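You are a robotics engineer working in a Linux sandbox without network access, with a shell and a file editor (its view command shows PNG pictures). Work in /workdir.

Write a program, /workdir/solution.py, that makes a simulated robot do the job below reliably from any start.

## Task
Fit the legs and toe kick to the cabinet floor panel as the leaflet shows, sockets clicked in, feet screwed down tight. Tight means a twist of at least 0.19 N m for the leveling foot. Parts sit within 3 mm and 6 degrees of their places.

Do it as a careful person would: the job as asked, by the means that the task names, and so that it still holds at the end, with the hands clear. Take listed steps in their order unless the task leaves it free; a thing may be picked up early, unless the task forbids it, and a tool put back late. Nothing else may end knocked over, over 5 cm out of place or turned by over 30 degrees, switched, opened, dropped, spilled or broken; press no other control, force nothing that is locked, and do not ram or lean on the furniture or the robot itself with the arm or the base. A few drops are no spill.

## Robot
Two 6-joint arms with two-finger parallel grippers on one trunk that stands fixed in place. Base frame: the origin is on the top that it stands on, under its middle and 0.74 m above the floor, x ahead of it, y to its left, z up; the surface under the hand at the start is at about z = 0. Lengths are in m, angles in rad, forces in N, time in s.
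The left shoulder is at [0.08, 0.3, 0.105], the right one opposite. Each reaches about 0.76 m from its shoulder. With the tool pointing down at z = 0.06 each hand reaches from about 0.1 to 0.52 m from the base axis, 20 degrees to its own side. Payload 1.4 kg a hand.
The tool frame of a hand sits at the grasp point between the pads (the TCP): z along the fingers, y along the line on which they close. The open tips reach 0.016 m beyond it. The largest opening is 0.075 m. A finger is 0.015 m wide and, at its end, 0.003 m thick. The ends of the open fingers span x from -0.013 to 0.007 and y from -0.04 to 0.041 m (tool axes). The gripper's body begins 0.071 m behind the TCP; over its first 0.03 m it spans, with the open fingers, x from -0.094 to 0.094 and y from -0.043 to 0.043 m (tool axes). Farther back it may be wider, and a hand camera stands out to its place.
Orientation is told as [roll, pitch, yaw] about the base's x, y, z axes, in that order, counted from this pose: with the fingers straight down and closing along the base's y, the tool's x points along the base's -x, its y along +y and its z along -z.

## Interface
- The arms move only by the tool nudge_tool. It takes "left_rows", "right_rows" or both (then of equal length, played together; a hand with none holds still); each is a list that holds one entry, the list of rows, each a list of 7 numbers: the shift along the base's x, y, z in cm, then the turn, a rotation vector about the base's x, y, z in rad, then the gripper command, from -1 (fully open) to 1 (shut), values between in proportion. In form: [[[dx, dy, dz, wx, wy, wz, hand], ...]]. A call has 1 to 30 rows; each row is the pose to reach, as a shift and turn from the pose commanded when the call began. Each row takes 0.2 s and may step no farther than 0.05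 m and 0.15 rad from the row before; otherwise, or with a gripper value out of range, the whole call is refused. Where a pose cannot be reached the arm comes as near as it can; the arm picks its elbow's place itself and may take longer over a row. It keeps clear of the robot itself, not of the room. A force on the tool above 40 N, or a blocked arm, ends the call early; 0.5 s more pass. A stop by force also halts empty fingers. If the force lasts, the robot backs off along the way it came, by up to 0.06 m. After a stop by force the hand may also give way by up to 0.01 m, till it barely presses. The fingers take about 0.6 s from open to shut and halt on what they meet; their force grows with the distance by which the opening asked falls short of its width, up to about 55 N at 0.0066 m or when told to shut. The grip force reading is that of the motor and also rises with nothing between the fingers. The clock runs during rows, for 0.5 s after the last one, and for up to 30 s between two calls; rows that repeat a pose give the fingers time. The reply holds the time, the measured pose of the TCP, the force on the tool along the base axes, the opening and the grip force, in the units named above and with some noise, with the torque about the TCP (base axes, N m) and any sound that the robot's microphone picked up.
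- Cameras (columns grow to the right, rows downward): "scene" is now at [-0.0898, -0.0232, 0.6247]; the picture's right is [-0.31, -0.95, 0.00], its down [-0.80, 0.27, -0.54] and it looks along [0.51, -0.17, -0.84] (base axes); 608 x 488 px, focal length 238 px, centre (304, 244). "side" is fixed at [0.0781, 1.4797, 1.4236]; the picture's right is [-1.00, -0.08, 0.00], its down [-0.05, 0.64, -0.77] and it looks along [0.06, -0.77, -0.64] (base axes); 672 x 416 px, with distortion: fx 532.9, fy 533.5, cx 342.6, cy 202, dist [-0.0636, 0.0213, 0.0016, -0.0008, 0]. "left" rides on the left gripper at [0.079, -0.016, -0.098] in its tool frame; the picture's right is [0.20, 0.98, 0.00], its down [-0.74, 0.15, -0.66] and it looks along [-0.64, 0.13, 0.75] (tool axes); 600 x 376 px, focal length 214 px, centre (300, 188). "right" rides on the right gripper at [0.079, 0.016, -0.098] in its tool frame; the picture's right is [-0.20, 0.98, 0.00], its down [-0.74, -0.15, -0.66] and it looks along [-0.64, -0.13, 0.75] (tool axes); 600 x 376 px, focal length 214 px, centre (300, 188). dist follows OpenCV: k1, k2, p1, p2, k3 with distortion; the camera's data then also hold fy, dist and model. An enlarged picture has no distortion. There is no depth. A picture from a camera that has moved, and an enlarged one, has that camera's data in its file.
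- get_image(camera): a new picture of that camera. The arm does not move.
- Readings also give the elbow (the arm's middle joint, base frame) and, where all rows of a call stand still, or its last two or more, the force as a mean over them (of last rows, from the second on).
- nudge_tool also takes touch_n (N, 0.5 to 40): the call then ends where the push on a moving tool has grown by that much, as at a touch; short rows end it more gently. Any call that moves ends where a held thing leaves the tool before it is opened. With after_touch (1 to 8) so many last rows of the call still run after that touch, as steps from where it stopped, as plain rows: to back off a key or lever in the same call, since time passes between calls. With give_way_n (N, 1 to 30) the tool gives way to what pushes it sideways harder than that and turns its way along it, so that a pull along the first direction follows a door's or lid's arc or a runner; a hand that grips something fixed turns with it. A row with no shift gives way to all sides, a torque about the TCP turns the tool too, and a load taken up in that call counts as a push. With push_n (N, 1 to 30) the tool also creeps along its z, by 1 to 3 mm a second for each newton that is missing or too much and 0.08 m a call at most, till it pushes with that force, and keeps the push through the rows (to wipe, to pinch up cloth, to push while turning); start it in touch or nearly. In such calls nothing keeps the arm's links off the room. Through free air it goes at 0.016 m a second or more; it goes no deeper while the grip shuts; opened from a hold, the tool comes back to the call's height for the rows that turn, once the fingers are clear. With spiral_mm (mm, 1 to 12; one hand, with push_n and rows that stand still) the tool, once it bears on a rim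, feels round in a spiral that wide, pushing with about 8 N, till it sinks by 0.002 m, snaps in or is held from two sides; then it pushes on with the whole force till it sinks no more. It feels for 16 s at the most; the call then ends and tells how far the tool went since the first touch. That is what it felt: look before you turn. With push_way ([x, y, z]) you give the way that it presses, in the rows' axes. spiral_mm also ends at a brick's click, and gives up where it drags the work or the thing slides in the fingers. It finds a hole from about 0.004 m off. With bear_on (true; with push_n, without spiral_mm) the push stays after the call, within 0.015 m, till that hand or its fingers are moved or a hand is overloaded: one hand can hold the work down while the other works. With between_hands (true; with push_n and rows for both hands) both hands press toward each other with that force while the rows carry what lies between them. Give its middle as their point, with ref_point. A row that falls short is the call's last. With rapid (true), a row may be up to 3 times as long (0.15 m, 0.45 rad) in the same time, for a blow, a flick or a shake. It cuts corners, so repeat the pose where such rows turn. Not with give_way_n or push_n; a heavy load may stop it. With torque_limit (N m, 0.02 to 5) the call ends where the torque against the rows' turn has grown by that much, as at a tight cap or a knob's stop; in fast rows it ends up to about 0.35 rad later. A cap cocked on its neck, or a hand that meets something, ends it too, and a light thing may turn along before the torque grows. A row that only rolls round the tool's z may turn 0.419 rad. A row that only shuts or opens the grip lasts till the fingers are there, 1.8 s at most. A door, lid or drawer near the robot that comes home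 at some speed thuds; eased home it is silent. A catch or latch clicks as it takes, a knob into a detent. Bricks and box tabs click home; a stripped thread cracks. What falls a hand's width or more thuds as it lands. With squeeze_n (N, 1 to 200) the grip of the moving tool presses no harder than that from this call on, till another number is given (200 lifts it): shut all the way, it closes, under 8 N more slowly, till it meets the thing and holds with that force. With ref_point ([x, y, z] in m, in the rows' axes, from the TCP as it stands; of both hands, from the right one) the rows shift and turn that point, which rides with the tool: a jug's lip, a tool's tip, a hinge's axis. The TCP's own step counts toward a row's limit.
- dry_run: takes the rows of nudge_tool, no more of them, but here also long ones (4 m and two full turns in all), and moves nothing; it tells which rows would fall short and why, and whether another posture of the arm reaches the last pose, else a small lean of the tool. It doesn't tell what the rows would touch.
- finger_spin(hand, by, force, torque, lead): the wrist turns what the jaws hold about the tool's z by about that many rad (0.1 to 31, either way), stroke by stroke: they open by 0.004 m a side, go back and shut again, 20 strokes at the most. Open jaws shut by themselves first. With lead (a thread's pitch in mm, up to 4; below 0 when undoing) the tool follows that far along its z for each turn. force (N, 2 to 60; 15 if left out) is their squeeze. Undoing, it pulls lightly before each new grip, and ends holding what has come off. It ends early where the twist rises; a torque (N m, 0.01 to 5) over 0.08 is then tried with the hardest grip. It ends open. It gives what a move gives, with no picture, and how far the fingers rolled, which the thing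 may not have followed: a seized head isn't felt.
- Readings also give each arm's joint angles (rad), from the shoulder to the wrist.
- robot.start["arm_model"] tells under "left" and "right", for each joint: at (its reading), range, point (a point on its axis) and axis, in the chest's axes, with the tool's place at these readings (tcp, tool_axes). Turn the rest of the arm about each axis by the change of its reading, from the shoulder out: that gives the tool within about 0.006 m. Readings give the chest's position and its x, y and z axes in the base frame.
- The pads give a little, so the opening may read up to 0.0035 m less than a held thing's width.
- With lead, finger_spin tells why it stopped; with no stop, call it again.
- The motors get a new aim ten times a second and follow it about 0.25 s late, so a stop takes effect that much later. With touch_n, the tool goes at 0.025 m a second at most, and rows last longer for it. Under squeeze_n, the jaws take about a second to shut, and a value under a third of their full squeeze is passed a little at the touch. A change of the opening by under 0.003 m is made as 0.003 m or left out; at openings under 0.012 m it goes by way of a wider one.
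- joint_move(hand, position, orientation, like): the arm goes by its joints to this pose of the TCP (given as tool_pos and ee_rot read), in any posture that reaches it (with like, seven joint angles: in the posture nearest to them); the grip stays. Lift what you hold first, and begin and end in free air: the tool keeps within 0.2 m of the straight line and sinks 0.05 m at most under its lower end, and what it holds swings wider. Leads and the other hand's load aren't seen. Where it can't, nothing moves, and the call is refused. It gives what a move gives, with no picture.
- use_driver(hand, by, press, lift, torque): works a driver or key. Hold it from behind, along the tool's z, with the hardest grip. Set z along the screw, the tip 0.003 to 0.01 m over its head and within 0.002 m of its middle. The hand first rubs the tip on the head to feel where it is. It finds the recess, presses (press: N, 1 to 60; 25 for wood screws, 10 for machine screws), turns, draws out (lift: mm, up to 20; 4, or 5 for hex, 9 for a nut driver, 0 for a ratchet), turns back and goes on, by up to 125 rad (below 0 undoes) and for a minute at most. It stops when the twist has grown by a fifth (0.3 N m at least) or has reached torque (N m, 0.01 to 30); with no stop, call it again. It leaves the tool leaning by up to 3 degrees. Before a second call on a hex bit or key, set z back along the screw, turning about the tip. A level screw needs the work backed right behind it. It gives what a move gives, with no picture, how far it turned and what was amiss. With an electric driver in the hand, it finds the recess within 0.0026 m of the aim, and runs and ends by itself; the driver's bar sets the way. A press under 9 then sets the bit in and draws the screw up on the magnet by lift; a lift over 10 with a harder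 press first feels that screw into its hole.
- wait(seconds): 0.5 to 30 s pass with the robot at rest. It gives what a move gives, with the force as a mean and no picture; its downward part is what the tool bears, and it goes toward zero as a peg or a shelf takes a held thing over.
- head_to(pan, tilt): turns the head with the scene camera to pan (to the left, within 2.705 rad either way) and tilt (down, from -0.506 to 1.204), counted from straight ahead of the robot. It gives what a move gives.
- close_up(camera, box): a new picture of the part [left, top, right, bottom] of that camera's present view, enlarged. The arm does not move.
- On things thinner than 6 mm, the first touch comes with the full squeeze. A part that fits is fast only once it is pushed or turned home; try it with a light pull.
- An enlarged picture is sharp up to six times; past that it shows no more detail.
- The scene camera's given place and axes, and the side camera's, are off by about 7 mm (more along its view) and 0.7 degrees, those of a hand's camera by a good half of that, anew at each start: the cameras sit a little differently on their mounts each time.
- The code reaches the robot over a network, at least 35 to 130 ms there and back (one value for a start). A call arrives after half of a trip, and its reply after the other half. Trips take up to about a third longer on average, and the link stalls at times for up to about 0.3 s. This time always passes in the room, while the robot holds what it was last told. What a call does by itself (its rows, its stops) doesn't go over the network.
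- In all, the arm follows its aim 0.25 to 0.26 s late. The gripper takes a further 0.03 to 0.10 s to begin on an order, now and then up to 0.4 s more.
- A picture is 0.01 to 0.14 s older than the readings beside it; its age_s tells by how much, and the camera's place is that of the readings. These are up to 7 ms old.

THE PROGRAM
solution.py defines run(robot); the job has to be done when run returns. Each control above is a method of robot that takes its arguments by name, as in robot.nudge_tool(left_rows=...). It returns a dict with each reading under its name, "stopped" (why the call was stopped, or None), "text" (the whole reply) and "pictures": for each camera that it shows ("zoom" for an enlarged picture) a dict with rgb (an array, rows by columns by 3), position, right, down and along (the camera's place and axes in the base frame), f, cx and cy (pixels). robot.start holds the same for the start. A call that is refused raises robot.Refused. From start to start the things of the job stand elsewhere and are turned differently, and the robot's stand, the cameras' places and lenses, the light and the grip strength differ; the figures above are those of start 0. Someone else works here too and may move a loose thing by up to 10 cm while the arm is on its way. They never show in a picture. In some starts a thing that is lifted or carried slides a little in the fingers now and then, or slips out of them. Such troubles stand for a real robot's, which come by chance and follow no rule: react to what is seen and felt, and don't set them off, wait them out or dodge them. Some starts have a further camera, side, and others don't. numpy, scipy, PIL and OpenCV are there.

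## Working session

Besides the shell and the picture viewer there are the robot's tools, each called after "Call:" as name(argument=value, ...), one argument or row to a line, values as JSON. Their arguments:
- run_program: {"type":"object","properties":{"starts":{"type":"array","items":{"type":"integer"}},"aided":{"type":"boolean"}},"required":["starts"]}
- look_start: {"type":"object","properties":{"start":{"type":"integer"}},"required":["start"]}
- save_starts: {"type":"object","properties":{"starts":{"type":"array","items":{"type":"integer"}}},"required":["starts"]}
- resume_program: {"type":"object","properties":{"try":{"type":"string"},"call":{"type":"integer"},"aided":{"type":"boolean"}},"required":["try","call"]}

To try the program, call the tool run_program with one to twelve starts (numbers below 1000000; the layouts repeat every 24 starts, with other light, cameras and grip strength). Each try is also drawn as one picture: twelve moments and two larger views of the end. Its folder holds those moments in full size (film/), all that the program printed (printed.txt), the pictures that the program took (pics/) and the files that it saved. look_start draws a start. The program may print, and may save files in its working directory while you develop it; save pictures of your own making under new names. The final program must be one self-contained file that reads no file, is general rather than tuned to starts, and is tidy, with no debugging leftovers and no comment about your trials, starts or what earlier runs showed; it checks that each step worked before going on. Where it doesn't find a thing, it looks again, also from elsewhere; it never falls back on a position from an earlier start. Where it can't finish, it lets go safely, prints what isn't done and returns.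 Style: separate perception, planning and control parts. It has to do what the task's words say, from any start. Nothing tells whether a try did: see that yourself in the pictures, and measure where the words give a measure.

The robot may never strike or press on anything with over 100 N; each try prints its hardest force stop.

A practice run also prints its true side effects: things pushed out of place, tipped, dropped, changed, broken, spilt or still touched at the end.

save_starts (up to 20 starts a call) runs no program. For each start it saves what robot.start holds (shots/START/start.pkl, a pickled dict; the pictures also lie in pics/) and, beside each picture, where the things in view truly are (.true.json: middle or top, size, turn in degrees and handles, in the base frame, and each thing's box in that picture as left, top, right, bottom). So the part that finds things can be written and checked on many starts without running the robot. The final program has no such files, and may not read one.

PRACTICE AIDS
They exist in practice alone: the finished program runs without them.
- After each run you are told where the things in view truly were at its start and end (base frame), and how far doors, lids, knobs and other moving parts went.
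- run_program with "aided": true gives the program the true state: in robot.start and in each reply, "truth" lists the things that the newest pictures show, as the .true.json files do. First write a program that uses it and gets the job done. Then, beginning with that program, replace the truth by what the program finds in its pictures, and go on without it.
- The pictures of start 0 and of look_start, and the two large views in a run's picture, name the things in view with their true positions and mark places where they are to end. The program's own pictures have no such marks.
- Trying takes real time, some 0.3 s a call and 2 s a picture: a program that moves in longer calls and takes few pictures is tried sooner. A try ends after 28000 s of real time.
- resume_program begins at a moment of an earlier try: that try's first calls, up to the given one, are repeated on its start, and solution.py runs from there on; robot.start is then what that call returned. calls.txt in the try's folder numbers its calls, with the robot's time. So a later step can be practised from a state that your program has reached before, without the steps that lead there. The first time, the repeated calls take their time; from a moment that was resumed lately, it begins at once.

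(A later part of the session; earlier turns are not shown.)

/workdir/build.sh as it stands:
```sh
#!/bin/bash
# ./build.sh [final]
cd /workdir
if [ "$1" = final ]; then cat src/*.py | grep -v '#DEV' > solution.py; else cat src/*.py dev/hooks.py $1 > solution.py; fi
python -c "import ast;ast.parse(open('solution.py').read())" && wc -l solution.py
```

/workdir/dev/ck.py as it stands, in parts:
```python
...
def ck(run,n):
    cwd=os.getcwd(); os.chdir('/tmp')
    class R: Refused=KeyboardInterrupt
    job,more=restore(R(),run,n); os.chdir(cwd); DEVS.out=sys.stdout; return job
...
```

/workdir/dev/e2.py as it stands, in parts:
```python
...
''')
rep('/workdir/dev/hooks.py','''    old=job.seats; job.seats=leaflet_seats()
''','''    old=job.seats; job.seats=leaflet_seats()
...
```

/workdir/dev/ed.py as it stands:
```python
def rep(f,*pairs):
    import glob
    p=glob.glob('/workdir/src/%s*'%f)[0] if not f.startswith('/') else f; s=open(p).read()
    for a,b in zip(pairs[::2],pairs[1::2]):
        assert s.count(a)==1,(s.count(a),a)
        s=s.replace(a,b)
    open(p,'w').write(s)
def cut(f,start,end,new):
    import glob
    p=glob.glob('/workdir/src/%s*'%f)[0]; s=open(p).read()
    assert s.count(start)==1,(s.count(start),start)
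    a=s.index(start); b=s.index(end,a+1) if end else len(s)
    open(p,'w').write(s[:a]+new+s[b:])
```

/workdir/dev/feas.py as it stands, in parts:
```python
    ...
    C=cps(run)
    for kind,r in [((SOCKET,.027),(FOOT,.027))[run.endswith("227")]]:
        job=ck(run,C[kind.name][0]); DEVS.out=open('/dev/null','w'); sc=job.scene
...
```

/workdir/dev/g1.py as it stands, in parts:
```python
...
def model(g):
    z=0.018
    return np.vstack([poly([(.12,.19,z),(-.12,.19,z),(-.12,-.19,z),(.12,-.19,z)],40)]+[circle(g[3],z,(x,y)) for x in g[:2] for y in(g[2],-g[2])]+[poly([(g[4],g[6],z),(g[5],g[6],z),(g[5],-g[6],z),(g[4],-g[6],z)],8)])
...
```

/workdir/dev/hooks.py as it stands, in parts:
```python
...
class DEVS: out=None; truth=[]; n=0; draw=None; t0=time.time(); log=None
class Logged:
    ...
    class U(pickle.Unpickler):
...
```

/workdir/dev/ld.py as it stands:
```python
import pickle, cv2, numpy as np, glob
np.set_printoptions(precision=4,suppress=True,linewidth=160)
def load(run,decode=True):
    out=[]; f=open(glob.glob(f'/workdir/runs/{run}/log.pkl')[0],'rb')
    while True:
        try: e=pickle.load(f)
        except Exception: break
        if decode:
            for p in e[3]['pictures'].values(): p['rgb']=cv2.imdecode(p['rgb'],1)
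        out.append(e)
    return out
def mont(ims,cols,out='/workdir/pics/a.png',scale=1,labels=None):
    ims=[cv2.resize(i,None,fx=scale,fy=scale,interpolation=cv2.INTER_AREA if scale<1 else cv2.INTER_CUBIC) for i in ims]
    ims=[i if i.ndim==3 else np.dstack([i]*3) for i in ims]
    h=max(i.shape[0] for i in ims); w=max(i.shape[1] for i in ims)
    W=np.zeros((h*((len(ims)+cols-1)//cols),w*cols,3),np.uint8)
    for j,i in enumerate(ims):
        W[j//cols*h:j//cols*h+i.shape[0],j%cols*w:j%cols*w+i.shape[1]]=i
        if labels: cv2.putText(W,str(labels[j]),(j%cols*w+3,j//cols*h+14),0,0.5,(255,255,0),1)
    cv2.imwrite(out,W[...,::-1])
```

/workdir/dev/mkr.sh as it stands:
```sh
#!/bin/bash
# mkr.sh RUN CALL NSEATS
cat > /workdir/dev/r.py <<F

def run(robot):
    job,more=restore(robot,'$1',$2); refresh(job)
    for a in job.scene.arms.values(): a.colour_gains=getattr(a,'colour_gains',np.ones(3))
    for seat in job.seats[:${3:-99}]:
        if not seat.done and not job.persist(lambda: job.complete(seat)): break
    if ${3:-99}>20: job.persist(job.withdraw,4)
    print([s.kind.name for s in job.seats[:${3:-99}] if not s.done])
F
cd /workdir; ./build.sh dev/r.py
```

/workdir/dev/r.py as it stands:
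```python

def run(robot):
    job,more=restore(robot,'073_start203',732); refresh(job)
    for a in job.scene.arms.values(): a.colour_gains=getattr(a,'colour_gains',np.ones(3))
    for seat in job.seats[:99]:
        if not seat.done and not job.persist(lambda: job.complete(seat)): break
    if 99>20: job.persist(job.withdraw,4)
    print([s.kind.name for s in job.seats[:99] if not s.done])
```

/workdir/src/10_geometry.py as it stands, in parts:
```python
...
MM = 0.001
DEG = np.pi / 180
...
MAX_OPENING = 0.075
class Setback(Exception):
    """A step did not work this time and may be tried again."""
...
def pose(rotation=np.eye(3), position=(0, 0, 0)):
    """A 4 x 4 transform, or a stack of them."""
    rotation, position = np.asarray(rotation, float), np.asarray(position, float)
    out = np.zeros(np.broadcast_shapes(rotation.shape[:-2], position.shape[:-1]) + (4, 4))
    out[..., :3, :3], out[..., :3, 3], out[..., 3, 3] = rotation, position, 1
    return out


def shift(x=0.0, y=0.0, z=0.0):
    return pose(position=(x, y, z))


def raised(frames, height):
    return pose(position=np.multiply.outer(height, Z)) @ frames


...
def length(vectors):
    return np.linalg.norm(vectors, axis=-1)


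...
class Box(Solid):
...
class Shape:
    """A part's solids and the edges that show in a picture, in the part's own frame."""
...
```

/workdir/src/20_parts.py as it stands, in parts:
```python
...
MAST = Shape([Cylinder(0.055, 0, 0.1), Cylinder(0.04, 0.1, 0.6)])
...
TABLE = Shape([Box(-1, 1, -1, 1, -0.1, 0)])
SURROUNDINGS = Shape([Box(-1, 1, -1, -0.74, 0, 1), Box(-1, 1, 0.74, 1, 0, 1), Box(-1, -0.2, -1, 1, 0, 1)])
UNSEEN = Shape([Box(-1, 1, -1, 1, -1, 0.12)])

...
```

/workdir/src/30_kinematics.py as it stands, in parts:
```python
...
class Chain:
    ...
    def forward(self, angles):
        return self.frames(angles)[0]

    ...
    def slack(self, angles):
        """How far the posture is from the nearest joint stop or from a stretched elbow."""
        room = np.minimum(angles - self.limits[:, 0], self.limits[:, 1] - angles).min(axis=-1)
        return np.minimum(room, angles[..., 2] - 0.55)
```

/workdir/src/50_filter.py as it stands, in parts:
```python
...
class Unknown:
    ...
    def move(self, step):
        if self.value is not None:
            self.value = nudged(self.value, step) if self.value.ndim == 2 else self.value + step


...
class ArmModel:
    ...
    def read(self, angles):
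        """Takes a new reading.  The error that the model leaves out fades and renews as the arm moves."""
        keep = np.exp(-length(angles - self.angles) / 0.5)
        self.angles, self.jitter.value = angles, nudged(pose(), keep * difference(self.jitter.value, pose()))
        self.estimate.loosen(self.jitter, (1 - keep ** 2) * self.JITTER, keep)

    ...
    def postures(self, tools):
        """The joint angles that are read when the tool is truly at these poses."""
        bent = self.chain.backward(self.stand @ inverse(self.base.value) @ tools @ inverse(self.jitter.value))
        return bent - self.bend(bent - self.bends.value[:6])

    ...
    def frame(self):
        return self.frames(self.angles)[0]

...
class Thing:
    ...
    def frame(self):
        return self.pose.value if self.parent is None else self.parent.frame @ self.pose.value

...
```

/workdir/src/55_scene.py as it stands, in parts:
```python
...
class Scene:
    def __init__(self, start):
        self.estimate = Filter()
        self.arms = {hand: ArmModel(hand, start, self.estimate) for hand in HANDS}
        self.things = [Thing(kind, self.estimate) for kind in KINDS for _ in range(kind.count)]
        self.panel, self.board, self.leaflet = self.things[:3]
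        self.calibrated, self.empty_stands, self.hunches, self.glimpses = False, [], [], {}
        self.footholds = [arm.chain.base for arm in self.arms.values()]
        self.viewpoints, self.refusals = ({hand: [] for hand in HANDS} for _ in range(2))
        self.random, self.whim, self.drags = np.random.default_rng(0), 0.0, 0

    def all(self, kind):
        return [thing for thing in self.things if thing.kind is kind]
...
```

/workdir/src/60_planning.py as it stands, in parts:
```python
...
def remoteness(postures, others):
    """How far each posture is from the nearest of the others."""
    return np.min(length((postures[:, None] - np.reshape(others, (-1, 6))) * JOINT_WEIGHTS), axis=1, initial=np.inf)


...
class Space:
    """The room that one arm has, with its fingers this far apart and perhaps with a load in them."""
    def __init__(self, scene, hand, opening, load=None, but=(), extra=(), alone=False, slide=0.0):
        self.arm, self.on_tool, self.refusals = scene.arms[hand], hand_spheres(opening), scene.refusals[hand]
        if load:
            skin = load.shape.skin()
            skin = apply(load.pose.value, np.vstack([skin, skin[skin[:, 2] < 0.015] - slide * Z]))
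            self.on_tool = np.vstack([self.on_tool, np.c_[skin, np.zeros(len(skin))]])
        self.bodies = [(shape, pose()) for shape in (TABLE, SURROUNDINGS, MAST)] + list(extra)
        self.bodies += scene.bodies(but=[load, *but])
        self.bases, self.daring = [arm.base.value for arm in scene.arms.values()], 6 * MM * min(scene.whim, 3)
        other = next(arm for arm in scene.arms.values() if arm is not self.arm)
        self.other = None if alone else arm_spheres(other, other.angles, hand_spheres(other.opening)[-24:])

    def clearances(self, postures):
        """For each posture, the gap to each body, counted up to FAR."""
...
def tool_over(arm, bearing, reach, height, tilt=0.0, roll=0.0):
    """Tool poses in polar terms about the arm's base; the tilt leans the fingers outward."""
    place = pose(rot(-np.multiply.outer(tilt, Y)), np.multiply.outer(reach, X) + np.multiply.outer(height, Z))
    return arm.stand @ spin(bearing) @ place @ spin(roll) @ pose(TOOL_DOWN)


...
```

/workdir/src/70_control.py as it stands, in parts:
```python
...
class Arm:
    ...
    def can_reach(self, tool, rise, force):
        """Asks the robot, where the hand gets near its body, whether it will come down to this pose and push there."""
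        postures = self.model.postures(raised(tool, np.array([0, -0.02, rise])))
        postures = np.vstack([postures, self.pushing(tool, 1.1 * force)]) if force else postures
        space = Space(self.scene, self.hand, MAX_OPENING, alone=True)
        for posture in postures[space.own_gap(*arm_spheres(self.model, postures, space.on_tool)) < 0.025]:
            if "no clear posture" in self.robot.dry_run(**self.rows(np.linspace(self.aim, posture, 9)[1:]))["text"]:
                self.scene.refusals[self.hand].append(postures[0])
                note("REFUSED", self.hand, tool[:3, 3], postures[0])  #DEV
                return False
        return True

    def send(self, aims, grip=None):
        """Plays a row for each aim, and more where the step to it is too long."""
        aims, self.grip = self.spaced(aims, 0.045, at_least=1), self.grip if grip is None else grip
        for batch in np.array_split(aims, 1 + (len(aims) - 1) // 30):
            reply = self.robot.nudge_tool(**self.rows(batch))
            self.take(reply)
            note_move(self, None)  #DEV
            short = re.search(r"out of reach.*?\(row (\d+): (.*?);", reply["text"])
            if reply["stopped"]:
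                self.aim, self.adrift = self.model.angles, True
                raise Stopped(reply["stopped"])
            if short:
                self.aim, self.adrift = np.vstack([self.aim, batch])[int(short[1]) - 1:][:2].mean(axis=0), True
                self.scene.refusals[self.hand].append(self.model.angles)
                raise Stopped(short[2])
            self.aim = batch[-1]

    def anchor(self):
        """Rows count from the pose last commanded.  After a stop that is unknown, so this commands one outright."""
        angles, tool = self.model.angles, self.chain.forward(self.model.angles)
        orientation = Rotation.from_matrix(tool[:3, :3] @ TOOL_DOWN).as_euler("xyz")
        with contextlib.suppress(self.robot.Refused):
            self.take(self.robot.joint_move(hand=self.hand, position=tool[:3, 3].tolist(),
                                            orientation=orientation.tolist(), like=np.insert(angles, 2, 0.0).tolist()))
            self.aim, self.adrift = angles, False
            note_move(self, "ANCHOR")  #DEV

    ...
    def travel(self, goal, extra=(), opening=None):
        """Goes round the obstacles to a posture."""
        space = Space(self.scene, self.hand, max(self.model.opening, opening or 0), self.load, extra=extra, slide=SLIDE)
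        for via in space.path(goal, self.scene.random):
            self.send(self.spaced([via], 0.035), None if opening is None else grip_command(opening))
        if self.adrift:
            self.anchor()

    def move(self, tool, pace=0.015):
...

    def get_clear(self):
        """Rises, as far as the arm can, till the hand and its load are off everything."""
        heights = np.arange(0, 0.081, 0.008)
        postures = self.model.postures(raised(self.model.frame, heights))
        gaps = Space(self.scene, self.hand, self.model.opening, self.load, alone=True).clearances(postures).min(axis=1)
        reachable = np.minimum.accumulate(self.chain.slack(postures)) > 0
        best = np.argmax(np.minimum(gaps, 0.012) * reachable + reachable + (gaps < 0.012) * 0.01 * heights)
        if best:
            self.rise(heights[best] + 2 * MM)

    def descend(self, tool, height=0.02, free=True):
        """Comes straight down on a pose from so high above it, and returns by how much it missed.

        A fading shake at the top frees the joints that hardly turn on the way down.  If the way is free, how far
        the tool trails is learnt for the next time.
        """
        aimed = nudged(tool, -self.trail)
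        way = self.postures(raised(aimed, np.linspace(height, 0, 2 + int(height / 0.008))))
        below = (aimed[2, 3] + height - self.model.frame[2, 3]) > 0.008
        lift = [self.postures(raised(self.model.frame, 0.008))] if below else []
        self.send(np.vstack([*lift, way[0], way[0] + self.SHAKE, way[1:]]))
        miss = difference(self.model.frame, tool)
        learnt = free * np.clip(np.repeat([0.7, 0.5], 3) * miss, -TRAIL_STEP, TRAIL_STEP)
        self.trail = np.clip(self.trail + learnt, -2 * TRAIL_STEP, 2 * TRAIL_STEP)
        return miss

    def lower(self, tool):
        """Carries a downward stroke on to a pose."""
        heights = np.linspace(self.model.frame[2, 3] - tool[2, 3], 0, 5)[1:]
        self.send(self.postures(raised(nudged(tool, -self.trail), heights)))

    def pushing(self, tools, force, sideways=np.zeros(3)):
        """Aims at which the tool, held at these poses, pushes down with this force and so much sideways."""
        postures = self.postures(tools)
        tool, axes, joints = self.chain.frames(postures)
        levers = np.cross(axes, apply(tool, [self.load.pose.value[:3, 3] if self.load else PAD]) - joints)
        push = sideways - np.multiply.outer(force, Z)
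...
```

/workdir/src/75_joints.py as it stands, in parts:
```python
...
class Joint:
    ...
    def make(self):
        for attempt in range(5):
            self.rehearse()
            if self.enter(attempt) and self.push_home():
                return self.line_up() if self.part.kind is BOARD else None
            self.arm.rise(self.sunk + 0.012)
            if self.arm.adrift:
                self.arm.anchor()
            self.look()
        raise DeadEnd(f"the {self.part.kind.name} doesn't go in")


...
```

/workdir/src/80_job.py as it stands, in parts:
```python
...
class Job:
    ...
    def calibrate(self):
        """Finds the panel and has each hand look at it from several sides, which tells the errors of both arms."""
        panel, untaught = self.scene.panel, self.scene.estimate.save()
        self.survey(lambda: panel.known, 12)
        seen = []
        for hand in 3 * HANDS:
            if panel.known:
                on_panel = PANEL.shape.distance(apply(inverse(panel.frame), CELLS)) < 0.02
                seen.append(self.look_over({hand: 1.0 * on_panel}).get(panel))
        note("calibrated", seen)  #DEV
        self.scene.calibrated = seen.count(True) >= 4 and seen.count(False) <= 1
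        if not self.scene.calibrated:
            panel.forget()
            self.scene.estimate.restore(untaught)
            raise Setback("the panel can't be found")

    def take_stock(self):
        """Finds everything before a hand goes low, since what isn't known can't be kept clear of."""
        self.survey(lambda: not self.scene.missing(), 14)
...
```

View /workdir/pics/a.png

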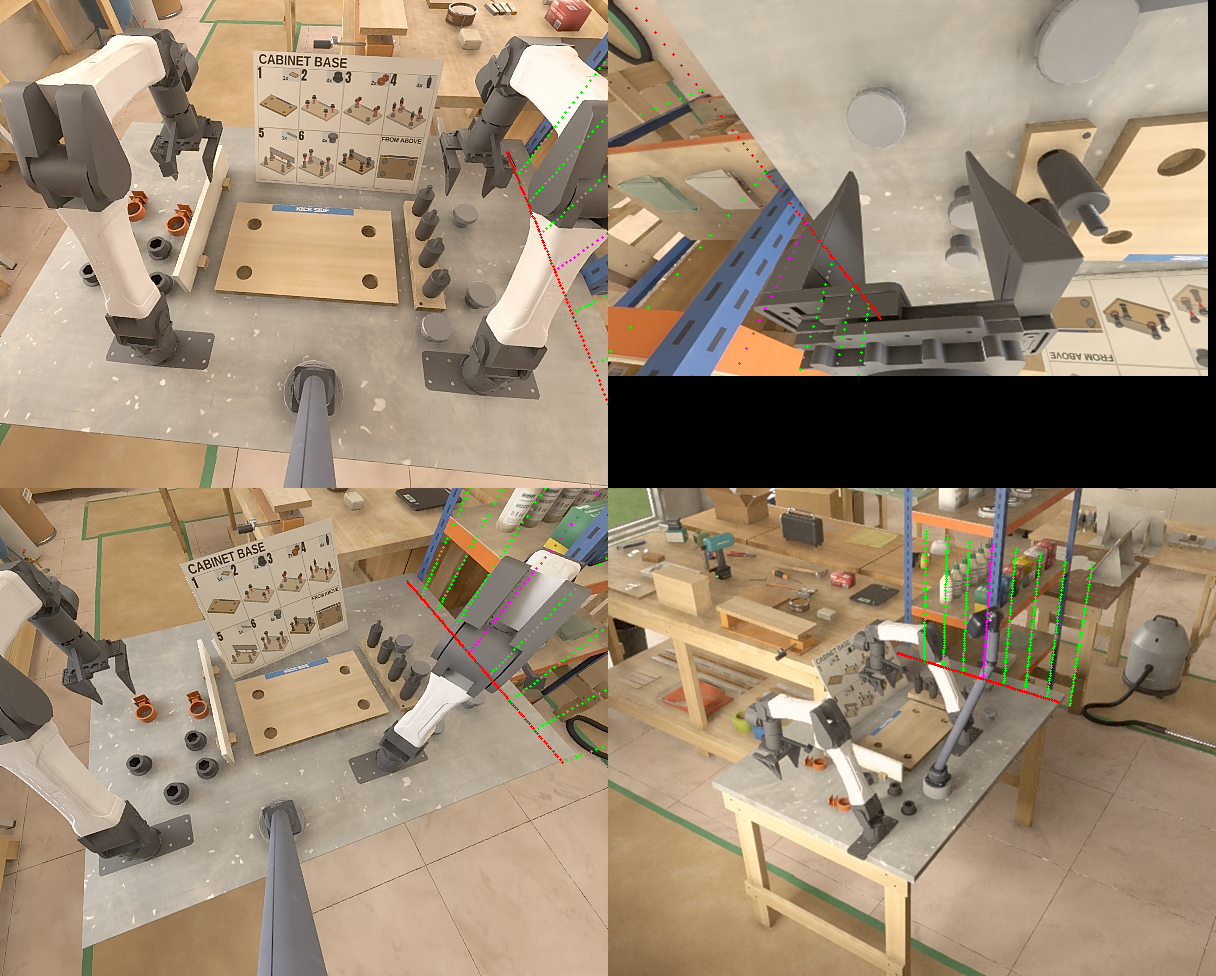

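```bash
cd /workdir/dev; cat > x.py <<'E'
from ed import *
rep('20','''SURROUNDINGS = Shape([Box(-1, 1, -1, -0.74, 0, 1), Box(-1, 1, 0.74, 1, 0, 1), Box(-1, -0.2, -1, 1, 0, 1)])
''','''RACK = Box(-0.1, 1, -1, -0.555, 0, 1)  # at the table's right-hand end; this and the bounds are told from the panel
SURROUNDINGS = Shape([RACK, Box(-1, 1, -1, -0.66, 0, 1), Box(-1, 1, 0.8, 1, 0, 1), Box(-1, -0.48, -1, 1, 0, 1)])
''')
rep('55','''        self.random, self.whim, self.drags = np.random.default_rng(0), 0.0, 0
''','''        self.random, self.whim, self.drags = np.random.default_rng(0), 0.0, 0
        self.site = shift(x=0.27)  # till the panel is found, the arms keep to the room round a place straight ahead
''')
rep('60','''[(shape, pose()) for shape in (TABLE, SURROUNDINGS, MAST)] + list(extra)''','''[(TABLE, pose()), (SURROUNDINGS, scene.site), (MAST, pose())] + list(extra)''')
rep('80','''            raise Setback("the panel can't be found")

    def take_stock''','''            raise Setback("the panel can't be found")
        self.scene.site = shift(*panel.frame[:2, 3])

    def take_stock''')
E
python x.py; grep -n "def refresh" -A12 hooks.py | cut -c1-200; grep -n "def restore" -A16 hooks.py | cut -c1-200
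cat > y.py <<'E'
from ck import *
np.set_printoptions(precision=3,suppress=True,linewidth=170)
job=ck('074_start203',768); sc=job.scene; a=sc.arms['right']; sc.site=shift(*sc.panel.frame[:2,3]); print(sc.site[:2,3])
sp=Space(sc,'right',MAX_OPENING,alone=True)
q=np.array([[-0.792, 0.11, 2.171, 1.016, 1.103, 1.274]]); print('leant',sp.clearances(q)[:,1])
for b in (50,45,40,35,30): print(b,sp.clearances(a.postures(tool_over(a,-b*DEG,.2,.2,20*DEG))[None])[:,1])
E
python y.py
```

```text
67:def refresh(job):
68-    old=job.seats; job.seats=leaflet_seats(); job.scene.drags=getattr(job.scene,'drags',0)
69-    for t in job.scene.things: t.dropped_at=getattr(t,'dropped_at',None)
70-    if not hasattr(job.scene,'footholds'): job.scene.footholds=[a.chain.base for a in job.scene.arms.values()]+[h[1][:2] for h in job.scene.hunches if h[0] in (PANEL,BOARD,LEAFLET)]+[t.frame[:2,3] 
71-    for a,b in zip(old,job.seats): b.part,b.done,b.unchecked_by=a.part,a.done,getattr(a,'unchecked_by',None)
72-def go_on(robot,run,n):
73-    job,more=restore(robot,run,n); refresh(job)
74-    for seat in job.seats:
75-        if not seat.done:
76-            if not job.persist(lambda: job.complete(seat)): break
77-    job.persist(job.withdraw,4); print([s.kind.name for s in job.seats if not s.done])
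78-def true_board():
79-    for t in DEVS.truth:
50:def restore(robot,run,n):
51-    start=pickle.load(open('/workdir/runs/%s/log.pkl'%run,'rb'))[3]
52-    for p in start['pictures'].values(): p['rgb']=cv2.imdecode(p['rgb'],1)
53-    class R:
54-        def __getattr__(s,k): return start if k=='start' else getattr(robot,k)
55-    lg=Logged(R())
56-    class U(pickle.Unpickler):
57-        def persistent_load(s,k): return lg if k=='ROBOT' else Picture.of(start['pictures']['right']) if k=='PICTURE' else globals()[k]
58-    job,more,DEVS.n,_=U(open('/workdir/runs/%s/ck_%d.pkl'%(run,n),'rb')).load()
59-    return job,more
60-def wrench(arm):
61-    h=arm.hand; W=np.r_[arm.reply[h+'_contact_force'],arm.reply[h+'_ft_torque']]
62-    tool,axes,joints=arm.chain.frames(arm.model.angles); J=np.c_[np.cross(axes,tool[:3,3]-joints),axes]
63-    return J@W
64-def true_near(kind,p):
65-    ts=[t for t in DEVS.truth if t['name'] in NAMES.get(kind.name,(kind.name,))]
66-    return min(ts,key=lambda t:length(np.array(t['centre'])-p)) if ts else None
[0.3  0.03]
leant [-0.03]
50 [0.01]
45 [0.]
40 [0.02]
35 [0.03]
30 [0.05]
```

```bash
cd /workdir/dev; cat > x.py <<'E'
from ed import *
rep('20','-1, -0.555, 0, 1)','-1, -0.565, 0, 1)')
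rep('/workdir/dev/hooks.py','''    job,more,DEVS.n,_=U(open('/workdir/runs/%s/ck_%d.pkl'%(run,n),'rb')).load()
''','''    job,more,DEVS.n,_=U(open('/workdir/runs/%s/ck_%d.pkl'%(run,n),'rb')).load()
    if not hasattr(job.scene,'site'): job.scene.site=shift(*job.scene.panel.frame[:2,3]) if job.scene.panel.known else shift(x=.27)
''')
E
python x.py; python feas.py 0 073_start227 > /tmp/f2.txt & sed 's/\[run.endswith("227")\]/[1]/' feas.py > feas2.py; python feas2.py 0 073_start187 073_start186 > /tmp/f1.txt; wait; python - <<'E'
a=(open('/tmp/f1.txt').read()+open('/tmp/f2.txt').read()).split('073_')[1:]
B=[g.splitlines() for g in a]
for i in range(max(map(len,B))): print(''.join((b[i] if i<len(b) else '').ljust(38) for b in B).rstrip())
E
cd ..; dev/mkr.sh 073_start203 732
```

```text
start187 leveling foot                start186 leveling foot                start227 leveling foot
 0.40      ooo..                       0.43        ......                    0.49            .........
 0.39    ooooo....                     0.42      o.........                  0.48           oo.........
 0.38   ooooo......                    0.40     ooo.........                 0.47          oooo.........
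 0.36   ooooo.......                   0.39     ooo..........                0.45          oooo.........
 0.34  ooooooo.......                  0.38    oooo..........                0.43         oooooo.........
 0.33  ooooooo..........               0.36    oooo..........                0.42         oooooo.........
 0.32  oooooo.............             0.34    oooo..........                0.40         oooooo.........
 0.30  oooooo..............            0.33    oooo..........                0.39         ooooo..........
 0.28  oooooo..............#           0.32    oooo............              0.38         ooooo.........
 0.27  oooooo..............##          0.30    oooo.............             0.36          ooooo........
 0.26  oooooo..............##          0.28     ooo..............            0.34          ooooo............
 0.24   ooooo..............##          0.27     ooo..............#           0.33           ooo..............
 0.22    oooo..............##          0.26      oo..............##          0.32             o...............
 0.21     ooo..............##          0.24        ..............##          0.30            oo...............#
 0.20    oooo...............#          0.22         .............##          0.28           ooo...............#
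 0.18   ooooo...............#          0.21         .............##          0.27          oooo...............##
 0.16   ooooo................          0.20      oo..............##          0.26         ooooo..............###
 0.15  oooooo.................         0.18    oooo..............##          0.24         ooooo..............###
 0.14  ooooo.................          0.16   ooooo..............#           0.22     ooooooooo..............###
 0.12  ooo...................          0.15  oooooo...............           0.21    oooooooooo...............#
 0.10  ......................          0.14  oooooo..............            0.20   ooooooooooo...............#
 0.09  .....................           0.12  oooooo..............            0.18  oooooooooooo...............
 0.08  .....................           0.10  ooooo...............            0.16  oooooooooooo..............
 0.06  ....................            0.09  oooo................            0.15  ooooooooooo####.........
 0.04   .................              0.08  ...................             0.14  .....oooo#oooo##...
 0.03    ..........                    0.06  ..................              0.12  ......###oooooo##..
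 0.01     ........                     0.04  .................               0.10  .......#oooooooo#
 0.00       ...                        0.03   .............                  0.09  ......#ooooooo
y -0.40..-0.75 bad 13 of 381           0.01    ..........                    0.08  ....###oooooo
                                       0.00     .......                      0.06   ...###oooooo
                                      y -0.45..-0.79 bad 14 of 395           0.04    .####ooooo
                                                                             0.03     ..+##oo
                                                                            y -0.11..-0.55 bad 42 of 368
2709 solution.py
```

Call:
resume_program(
  try="runs/073_start203",
  call=732,
)

```text
start 203: the program ran to its end; ended at 1336 s after 28 calls; force stops 0; side effects: none; picture: runs/075_start203/film.png
truly, at the start (base frame, m): leg post middle [0.21, -0.225, 0.057], turned -90.0 degrees; leg post middle [0.28, -0.225, 0.057], turned -90.0 degrees; leg post middle [0.35, -0.225, 0.057], turned -90.0 degrees; leg post middle [0.42, -0.225, 0.057], turned -90.0 degrees; kick board clip middle [0.356, 0.35, 0.015], turned -95.0 degrees; kick board clip middle [0.39, 0.475, 0.015], turned -87.0 degrees; toe kick board middle [0.365, 0.28, 0.042], turned 0.0 degrees; leg socket middle [0.183, 0.339, 0.019], turned -100.0 degrees; leveling foot middle [0.13, -0.222, 0.02], turned -91.0 degrees; leg socket middle [0.196, 0.488, 0.019], turned -44.0 degrees; leveling foot middle [0.206, -0.321, 0.02], turned -100.0 degrees; leg socket middle [0.27, 0.369, 0.019], turned -83.0 degrees; leveling foot middle [0.412, -0.33, 0.02], turned -113.0 degrees; leg socket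 middle [0.294, 0.469, 0.019], turned -59.0 degrees; leveling foot middle [0.257, -0.436, 0.02], turned -94.0 degrees; cabinet floor panel middle [0.3, 0.03, 0.009], turned -90.0 degrees
truly, at the end (base frame, m): leg post middle [0.355, 0.165, 0.075], turned -28.0 degrees; leg post middle [0.224, -0.105, 0.075], turned -29.0 degrees; leg post middle [0.354, -0.105, 0.075], turned -87.0 degrees; leg post middle [0.225, 0.164, 0.075], turned 23.0 degrees; kick board clip middle [0.369, -0.105, 0.038], turned -90.0 degrees; kick board clip middle [0.37, 0.165, 0.038], turned -90.0 degrees; toe kick board middle [0.4, 0.03, 0.062], turned -90.0 degrees; leg socket middle [0.224, -0.105, 0.027], turned -149.0 degrees; leveling foot middle [0.158, -0.306, 0.02], turned -94.0 degrees; leg socket middle [0.225, 0.165, 0.027], turned -95.0 degrees; leveling foot middle [0.225, 0.164, 0.125], turned -79.0 degrees; leg socket middle [0.355, 0.165, 0.027], turned -151.0 degrees; leveling foot middle [0.355, -0.105, 0.124], turned -81.0 degrees; leg socket middle [0.354, -0.105, 0.027], turned 149.0 degrees; leveling foot middle [0.355, 0.165, 0.124], turned -63.0 degrees; cabinet floor panel middle [0.3, 0.03, 0.009], turned -90.0 degrees
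Setback: no hand can do this with the leveling foot
Setback: no hand can do this with the leveling foot
Setback: the arm would meet the robot's body
Setback: the arm would meet the robot's body
Setback: the arm would meet the robot's body
Setback: the arm would meet the robot's body
Setback: the arm would meet the robot's body
Setback: the arm would meet the robot's body
Setback: the arm would meet the robot's body
Setback: the arm would meet the robot's body
Setback: the arm would meet the robot's body
Setback: the arm would meet the robot's body
Setback: the arm would meet the robot's body
Setback: the arm would meet the robot's body
['leveling foot']
```

```bash
cd /workdir; grep -vE "^\S+ \S+ +(track|try) " runs/075_start203/out.txt | cut -c1-250 | head -32; cd dev; python - <<'E'
from ld import *
for e in load('075_start203',False)[-14:-9]:
    print(e[0],e[1],[l[:260] for l in e[3]['text'].splitlines() if 'reach' in l or 'angles' in l and 'right' in l])
E
```

```text
[732 0s] checkpoint 732 []
[733 3s]   move right t 1302.7 tool [197.  -38.6 239.2] lead [-1269   -70   152    54    33     6] F [-1.0, -3.7, -5.2] T [-0.02, 0.0, -0.06] w 0.0748  
[734 4s]     seat leveling foot q 0.17 n 52 s 16.2 d 0.27 [ 224 -106  107] None 
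[734 4s]     FOUND leveling foot q 0.74 n 86 s 19.3 d 0.44 [ 155 -305    0] True 
[734 4s] missing []
[734 4s] SETBACK no hand can do this with the leveling foot 
[734 4s] checkpoint 734 []
[735 8s]   move right t 1307.2 tool [ 284.5 -377.8  240.1] lead [1042  193 -146  -61 -154 2526] F [1.4, 1.1, 1.1] T [0.07, -0.1, -0.03] w 0.0748  
[736 9s]     seat leveling foot q 0.23 n 33 s 11.9 d 0.40 [ 226 -106  107] None 
[736 9s]     FOUND leveling foot q 0.55 n 74 s 0.2 d 0.36 [ 155 -307    0] True 
[736 9s] missing []
[736 9s] SETBACK no hand can do this with the leveling foot 
[736 9s] checkpoint 736 []
[737 11s]   move right t 1309.7 tool [ 219.7 -290.2  168.1] lead [-349   95 -294    4   52 -678] F [2.8, -1.1, 3.4] T [-0.04, 0.01, 0.08] w 0.0748  
[738 12s]     seat leveling foot None
[738 12s] missing ['leveling foot']
[739 15s]   move right t 1313.3 tool [ 157.9 -127.4  191. ] lead [ -555    -5    78     0    96 -1795] F [-0.3, -0.4, -5.0] T [-0.02, -0.09, 0.0] w 0.0748  
[740 16s]     seat leveling foot q 0.18 n 63 s 10.3 d 0.23 [ 226 -106  118] None 
[740 16s]     FOUND leveling foot q 0.81 n 83 s 17.2 d 0.36 [ 155 -304    0] True 
[740 16s] missing []
[741 19s] REFUSED right [ 0.15 -0.3   0.04] [ 0.43 -0.21  2.47  1.18  1.75 -0.39]
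[744 21s] REFUSED right [ 0.15 -0.3   0.04] [-0.55 -0.21  2.47  1.18  1.45  0.49]
[745 23s] REFUSED right [ 0.16 -0.3   0.04] [ 0.39  0.01  2.38  1.22  1.76 -0.25]
[748 25s] CARRY right leveling foot [ 0.16 -0.3   0.  ] [ 0.24 -0.36  0.  ] False 17.144118553322052 [ 15.69  27.18 -58.57]
[749 27s]   move right t 1322.3 tool [ 158.2 -302.6   84.1] lead [1367 -314 -396   16   88  849] F [0.5, -0.4, 2.3] T [0.02, 0.05, 0.1] w 0.0748  
[749 27s] SETBACK the arm would meet the robot's body 
[750 28s]   move right t 1323.2 tool [ 158.3 -303.    84.2] lead [ 38   8  -6 -13 -11  26] F [0.7, 0.1, 1.7] T [-0.01, 0.04, -0.01] w 0.0748  
[750 28s] SETBACK the arm would meet the robot's body 
[751 29s]   move right t 1324.0 tool [ 158.2 -303.    84.1] lead [ 24  -4 -22  19  -6  15] F [0.5, 0.1, 1.7] T [-0.01, 0.05, 0.02] w 0.0748  
[751 29s] SETBACK the arm would meet the robot's body 
[752 30s]   move right t 1324.9 tool [ 158.2 -303.    84.1] lead [ 13 -13 -34  43  -2   8] F [0.9, 1.0, 1.0] T [-0.06, 0.1, 0.0] w 0.0748  
[752 30s] SETBACK the arm would meet the robot's body 
747 dry_run ['every row is in reach']
748 dry_run ['every row is in reach']
749 nudge_tool ['right_joint angles: [-0.552, -0.126, 0.0, 2.292, 1.403, 1.422, 0.45]', "right hand out of reach, approached as far as the arm can: row 8 (row 8: the arm would meet the robot's body; short by 0.007 m and 0.035 rad)"]
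750 nudge_tool ['right_joint angles: [-0.555, -0.126, 0.0, 2.292, 1.403, 1.422, 0.449]', "right hand out of reach, approached as far as the arm can: row 1 (row 1: the arm would meet the robot's body; short by 0.013 m and 0.017 rad)"]
751 nudge_tool ['right_joint angles: [-0.555, -0.126, 0.0, 2.292, 1.403, 1.422, 0.449]', "right hand out of reach, approached as far as the arm can: row 1 (row 1: the arm would meet the robot's body; short by 0.011 m and 0.0 rad)"]
```

```bash
cd /workdir/dev; cat > x.py <<'E'
from ed import *
rep('60','6 * MM * min(scene.whim, 3)','9 * MM * min(scene.whim, 2)')
rep('70','''                self.aim, self.adrift = np.vstack([self.aim, batch])[int(short[1]) - 1:][:2].mean(axis=0), True
                self.scene.refusals[self.hand].append(self.model.angles)
''','''                reached, refused = np.vstack([self.aim, batch])[int(short[1]) - 1:][:2]
                self.aim, self.adrift = (reached + refused) / 2, True
                self.scene.refusals[self.hand].append(self.model.angles)
                self.anchor(reached)
''','''    def anchor(self):
''','''    def anchor(self, angles):
''','''        angles, tool = self.model.angles, self.chain.forward(self.model.angles)
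''','''        tool = self.chain.forward(angles)
''','''            self.anchor()
''','''            self.anchor(self.model.angles)
''')
rep('75','self.arm.anchor()','self.arm.anchor(self.arm.model.angles)')
E
python x.py; grep -n "anchor" ../src/*.py; cd ..; dev/mkr.sh 073_start203 732
```

```text
../src/70_control.py:61:                self.anchor(reached)
../src/70_control.py:65:    def anchor(self, angles):
../src/70_control.py:99:            self.anchor(self.model.angles)
../src/75_joints.py:120:                self.arm.anchor(self.arm.model.angles)
2711 solution.py
```

Call:
resume_program(
  try="runs/073_start203",
  call=732,
)

```text
start 203: the program ran to its end; ended at 1352 s after 52 calls; force stops 0; side effects: none; picture: runs/076_start203/film.png
truly, at the start (base frame, m): leg post middle [0.21, -0.225, 0.057], turned -90.0 degrees; leg post middle [0.28, -0.225, 0.057], turned -90.0 degrees; leg post middle [0.35, -0.225, 0.057], turned -90.0 degrees; leg post middle [0.42, -0.225, 0.057], turned -90.0 degrees; kick board clip middle [0.356, 0.35, 0.015], turned -95.0 degrees; kick board clip middle [0.39, 0.475, 0.015], turned -87.0 degrees; toe kick board middle [0.365, 0.28, 0.042], turned 0.0 degrees; leg socket middle [0.183, 0.339, 0.019], turned -100.0 degrees; leveling foot middle [0.13, -0.222, 0.02], turned -91.0 degrees; leg socket middle [0.196, 0.488, 0.019], turned -44.0 degrees; leveling foot middle [0.206, -0.321, 0.02], turned -100.0 degrees; leg socket middle [0.27, 0.369, 0.019], turned -83.0 degrees; leveling foot middle [0.412, -0.33, 0.02], turned -113.0 degrees; leg socket middle [0.294, 0.469, 0.019], turned -59.0 degrees; leveling foot middle [0.257, -0.436, 0.02], turned -94.0 degrees; cabinet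 floor panel middle [0.3, 0.03, 0.009], turned -90.0 degrees
truly, at the end (base frame, m): leg post middle [0.355, 0.165, 0.075], turned -28.0 degrees; leg post middle [0.224, -0.105, 0.075], turned -29.0 degrees; leg post middle [0.354, -0.105, 0.075], turned -87.0 degrees; leg post middle [0.225, 0.164, 0.075], turned 23.0 degrees; kick board clip middle [0.369, -0.105, 0.038], turned -90.0 degrees; kick board clip middle [0.37, 0.165, 0.038], turned -90.0 degrees; toe kick board middle [0.4, 0.03, 0.062], turned -90.0 degrees; leg socket middle [0.224, -0.105, 0.027], turned -149.0 degrees; leveling foot middle [0.158, -0.306, 0.02], turned -94.0 degrees; leg socket middle [0.225, 0.165, 0.027], turned -95.0 degrees; leveling foot middle [0.225, 0.164, 0.125], turned -79.0 degrees; leg socket middle [0.355, 0.165, 0.027], turned -151.0 degrees; leveling foot middle [0.355, -0.105, 0.124], turned -81.0 degrees; leg socket middle [0.354, -0.105, 0.027], turned 149.0 degrees; leveling foot middle [0.355, 0.165, 0.124], turned -63.0 degrees; cabinet floor panel middle [0.3, 0.03, 0.009], turned -90.0 degrees
Setback: no hand can do this with the leveling foot
Setback: no hand can do this with the leveling foot
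Setback: the arm would meet the robot's body
Setback: the arm would meet the robot's body
Setback: the arm would meet the robot's body
Setback: the arm would meet the robot's body
Setback: the arm would meet the robot's body
Setback: the arm would meet the robot's body
Setback: the arm would meet the robot's body
Setback: the arm would meet the robot's body
Setback: the arm would meet the robot's body
Setback: the arm would meet the robot's body
Setback: the arm would meet the robot's body
Setback: the arm would meet the robot's body
['leveling foot']
```

```bash
cd /workdir; grep -E "CARRY|SETB|REFUSED|ANCHOR" runs/076_start203/out.txt | cut -c1-170 | head -14; cd dev; python - <<'E'
from ld import *
for e in load('076_start203',False)[1:]:
    if e[1] in('nudge_tool','joint_move') and 740<e[0]<768: print(e[0],e[1],e[3].get('right_joint angles'),[l[-100:] for l in e[3]['text'].splitlines() if 'reach' in l or 'refus' in l.lower() or 'lean' in l])
E
tail -32 ../runs/076_start203/calls.txt | head -12
```

```text
[734 5s] SETBACK no hand can do this with the leveling foot 
[737 13s] REFUSED right [ 0.16 -0.31  0.04] [ 0.38  0.01  2.39  1.22  1.76 -0.25]
[737 13s] SETBACK no hand can do this with the leveling foot 
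[744 22s] REFUSED right [ 0.15 -0.31  0.04] [-0.56 -0.2   2.47  1.17  1.45  0.49]
[745 24s] REFUSED right [ 0.15 -0.31  0.04] [ 0.2  -0.59  2.57  1.14  1.59 -0.64]
[746 27s] REFUSED right [ 0.15 -0.31  0.04] [ 0.42 -0.22  2.47  1.17  1.75 -0.4 ]
[747 29s] REFUSED right [ 0.15 -0.3   0.04] [-0.55 -0.43  2.54  1.16  1.5   0.69]
[748 31s] REFUSED right [ 0.15 -0.31  0.04] [ 0.41 -0.45  2.54  1.16  1.7  -0.61]
[751 33s] CARRY right leveling foot [ 0.16 -0.31 -0.  ] [ 0.3  -0.38  0.  ] False 16.07083628693087 [ 13.08  28.05 -48.82]
[757 39s] REFUSED right [ 0.15 -0.3   0.04] [-0.35 -0.59  2.56  1.15  1.6   0.73]
[762 42s]   move right t 1332.3 tool [ 154.2 -306.5   78.8] lead [  9   1   2 -13  -1  -3] F [-0.1, -2.0, 0.4] T [0.06, 0.11, -0.01] w 0.0748 ANCHOR 
[762 42s] SETBACK the arm would meet the robot's body 
[764 43s]   move right t 1334.1 tool [ 154.7 -306.5   78.3] lead [ 4  1  2 -9 -1 -4] F [0.6, -0.5, -0.3] T [0.03, 0.02, -0.03] w 0.0748 ANCHOR 
[764 43s] SETBACK the arm would meet the robot's body 
752 nudge_tool [-0.461, -0.117, 0.0, 2.04, 1.422, 1.552, -0.384] []
753 nudge_tool [-0.55, -0.038, 0.0, 2.18, 1.438, 1.478, 0.267] []
754 nudge_tool [-0.52, -0.054, 0.0, 2.278, 1.408, 1.45, 0.337] []
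761 nudge_tool [-0.583, -0.075, 0.0, 2.3, 1.401, 1.424, 0.389] ["r as the arm can: row 2 (row 2: the arm would meet the robot's body; short by 0.001 m and 0.052 rad)"]
762 joint_move [-0.576, -0.075, 0.0, 2.3, 1.398, 1.422, 0.384] []
763 nudge_tool [-0.571, -0.075, 0.0, 2.3, 1.4, 1.422, 0.384] ["ar as the arm can: row 1 (row 1: the arm would meet the robot's body; short by 0.01 m and 0.017 rad)"]
764 joint_move [-0.571, -0.073, 0.0, 2.3, 1.395, 1.422, 0.384] []
765 nudge_tool [-0.571, -0.075, 0.0, 2.3, 1.398, 1.422, 0.384] ["far as the arm can: row 1 (row 1: the arm would meet the robot's body; short by 0.008 m and 0.0 rad)"]
766 joint_move [-0.571, -0.075, 0.0, 2.3, 1.395, 1.422, 0.384] []
767 nudge_tool [-0.571, -0.075, 0.0, 2.3, 1.4, 1.422, 0.384] ["far as the arm can: row 1 (row 1: the arm would meet the robot's body; short by 0.008 m and 0.0 rad)"]
753 1328.0 s nudge_tool
754 1328.9 s nudge_tool
755 1329.0 s get_image
756 1329.4 s close_up
757 1329.9 s dry_run
758 1330.1 s dry_run
759 1330.3 s dry_run
760 1330.4 s dry_run
761 1331.5 s nudge_tool
762 1332.3 s joint_move
763 1333.2 s nudge_tool
764 1334.1 s joint_move
```

```bash
cd /workdir/dev; cat > x.py <<'E'
from ed import *
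cut('70','    def get_clear(self):','    def descend(','''    def get_clear(self):
        """Rises, as far as the arm can, till the hand and its load are off everything.

        Where the robot's own body was in the way, it rises outward.
        """
        cornered = remoteness(self.model.angles[None], self.scene.refusals[self.hand])[0] < 0.1
        outward = np.r_[self.model.frame[:2, 3] - self.chain.base, 0]
        heights = np.arange(0.024 * cornered, 0.081, 0.008)
        tools = pose(np.eye(3), np.outer(heights, Z + cornered * outward / length(outward))) @ self.model.frame
        postures = self.model.postures(tools)
        gaps = Space(self.scene, self.hand, self.model.opening, self.load, alone=True).clearances(postures).min(axis=1)
        reachable = np.minimum.accumulate(self.chain.slack(postures)) > 0
        best = np.argmax(np.minimum(gaps, 0.012) * reachable + reachable + (gaps < 0.012) * 0.01 * heights)
        if heights[best] and reachable[best]:
            self.move(raised(tools[best], 2 * MM))

''')
rep('70','''        postures = np.vstack([postures, self.pushing(tool, 1.1 * force)]) if force else postures
''','''        postures = np.vstack([postures, postures[-1] + 2 * self.SHAKE[[0, 2]]])
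        postures = np.vstack([postures, self.pushing(tool, 1.1 * force)]) if force else postures
''')
E
python x.py; grep -n "^def pose" -A10 ../src/10*.py; cd ..; dev/mkr.sh 073_start203 732
```

```text
51:def pose(rotation=np.eye(3), position=(0, 0, 0)):
52-    """A 4 x 4 transform, or a stack of them."""
53-    rotation, position = np.asarray(rotation, float), np.asarray(position, float)
54-    out = np.zeros(np.broadcast_shapes(rotation.shape[:-2], position.shape[:-1]) + (4, 4))
55-    out[..., :3, :3], out[..., :3, 3], out[..., 3, 3] = rotation, position, 1
56-    return out
57-
58-
59-def shift(x=0.0, y=0.0, z=0.0):
60-    return pose(position=(x, y, z))
61-
2718 solution.py
```

Call:
resume_program(
  try="runs/073_start203",
  call=732,
)

```text
start 203: the program ran to its end; ended at 1525 s after 145 calls; force stops 0; side effects: none; picture: runs/077_start203/film.png
truly, at the start (base frame, m): leg post middle [0.21, -0.225, 0.057], turned -90.0 degrees; leg post middle [0.28, -0.225, 0.057], turned -90.0 degrees; leg post middle [0.35, -0.225, 0.057], turned -90.0 degrees; leg post middle [0.42, -0.225, 0.057], turned -90.0 degrees; kick board clip middle [0.356, 0.35, 0.015], turned -95.0 degrees; kick board clip middle [0.39, 0.475, 0.015], turned -87.0 degrees; toe kick board middle [0.365, 0.28, 0.042], turned 0.0 degrees; leg socket middle [0.183, 0.339, 0.019], turned -100.0 degrees; leveling foot middle [0.13, -0.222, 0.02], turned -91.0 degrees; leg socket middle [0.196, 0.488, 0.019], turned -44.0 degrees; leveling foot middle [0.206, -0.321, 0.02], turned -100.0 degrees; leg socket middle [0.27, 0.369, 0.019], turned -83.0 degrees; leveling foot middle [0.412, -0.33, 0.02], turned -113.0 degrees; leg socket middle [0.294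, 0.469, 0.019], turned -59.0 degrees; leveling foot middle [0.257, -0.436, 0.02], turned -94.0 degrees; cabinet floor panel middle [0.3, 0.03, 0.009], turned -90.0 degrees
truly, at the end (base frame, m): leg post middle [0.355, 0.165, 0.075], turned -28.0 degrees; leg post middle [0.224, -0.105, 0.075], turned -29.0 degrees; leg post middle [0.354, -0.105, 0.075], turned -87.0 degrees; leg post middle [0.225, 0.164, 0.075], turned 23.0 degrees; kick board clip middle [0.369, -0.105, 0.038], turned -90.0 degrees; kick board clip middle [0.37, 0.165, 0.038], turned -90.0 degrees; toe kick board middle [0.4, 0.03, 0.062], turned -90.0 degrees; leg socket middle [0.224, -0.105, 0.027], turned -149.0 degrees; leveling foot middle [0.224, -0.105, 0.124], turned -148.0 degrees; leg socket middle [0.225, 0.165, 0.027], turned -95.0 degrees; leveling foot middle [0.225, 0.164, 0.125], turned -79.0 degrees; leg socket middle [0.355, 0.165, 0.027], turned -151.0 degrees; leveling foot middle [0.355, -0.105, 0.124], turned -81.0 degrees; leg socket middle [0.354, -0.105, 0.027], turned 149.0 degrees; leveling foot middle [0.355, 0.165, 0.124], turned -63.0 degrees; screw box middle [0.358, -0.691, 0.238], turned -86.0 degrees
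Setback: no hand can do this with the leveling foot
Setback: no hand can do this with the leveling foot
[]
```

```bash
cd /workdir; grep -cE "REFUSED" runs/073_start*/out.txt | sed 's/runs.073_start//; s/.out.txt//' | tr '\n' ' '; echo; for r in 203 194; do grep -B3 -E "foot True" runs/073_start$r/out.txt | grep -E "foot True" | cut -c1-60; grep -E "turned|foot True" runs/073_start$r/out.txt | grep -B3 "foot True" | grep turned | awk '{printf "%s ", $7} END {print ""}'; done; grep -c leant runs/07[3-7]_start*/out.txt | grep -v ":0"; ./build.sh
```

```text
186:5 187:6 188:1 189:2 190:10 191:1 192:1 193:6 194:16 195:3 203:1 227:2 
[509 1216s]    foot True 0.05388332498330872
[600 1475s]    foot True -0.11585663866182927
[717 1778s]    foot True 0.3690517311191327
0.38 0.4 0.53 0.34 0.39 0.47 0.36 0.39 0.49 
[631 1347s]    foot True -0.26592972775549284
[723 1598s]    foot True -0.5305786627935877
[816 1877s]    foot True -0.17010571376402384
[975 2239s]    foot True 0.08402622449762975
0.35 0.41 0.53 0.41 0.4 0.47 0.4 0.4 0.44 0.4 0.4 0.44 
runs/074_start203/out.txt:1
2710 solution.py
```

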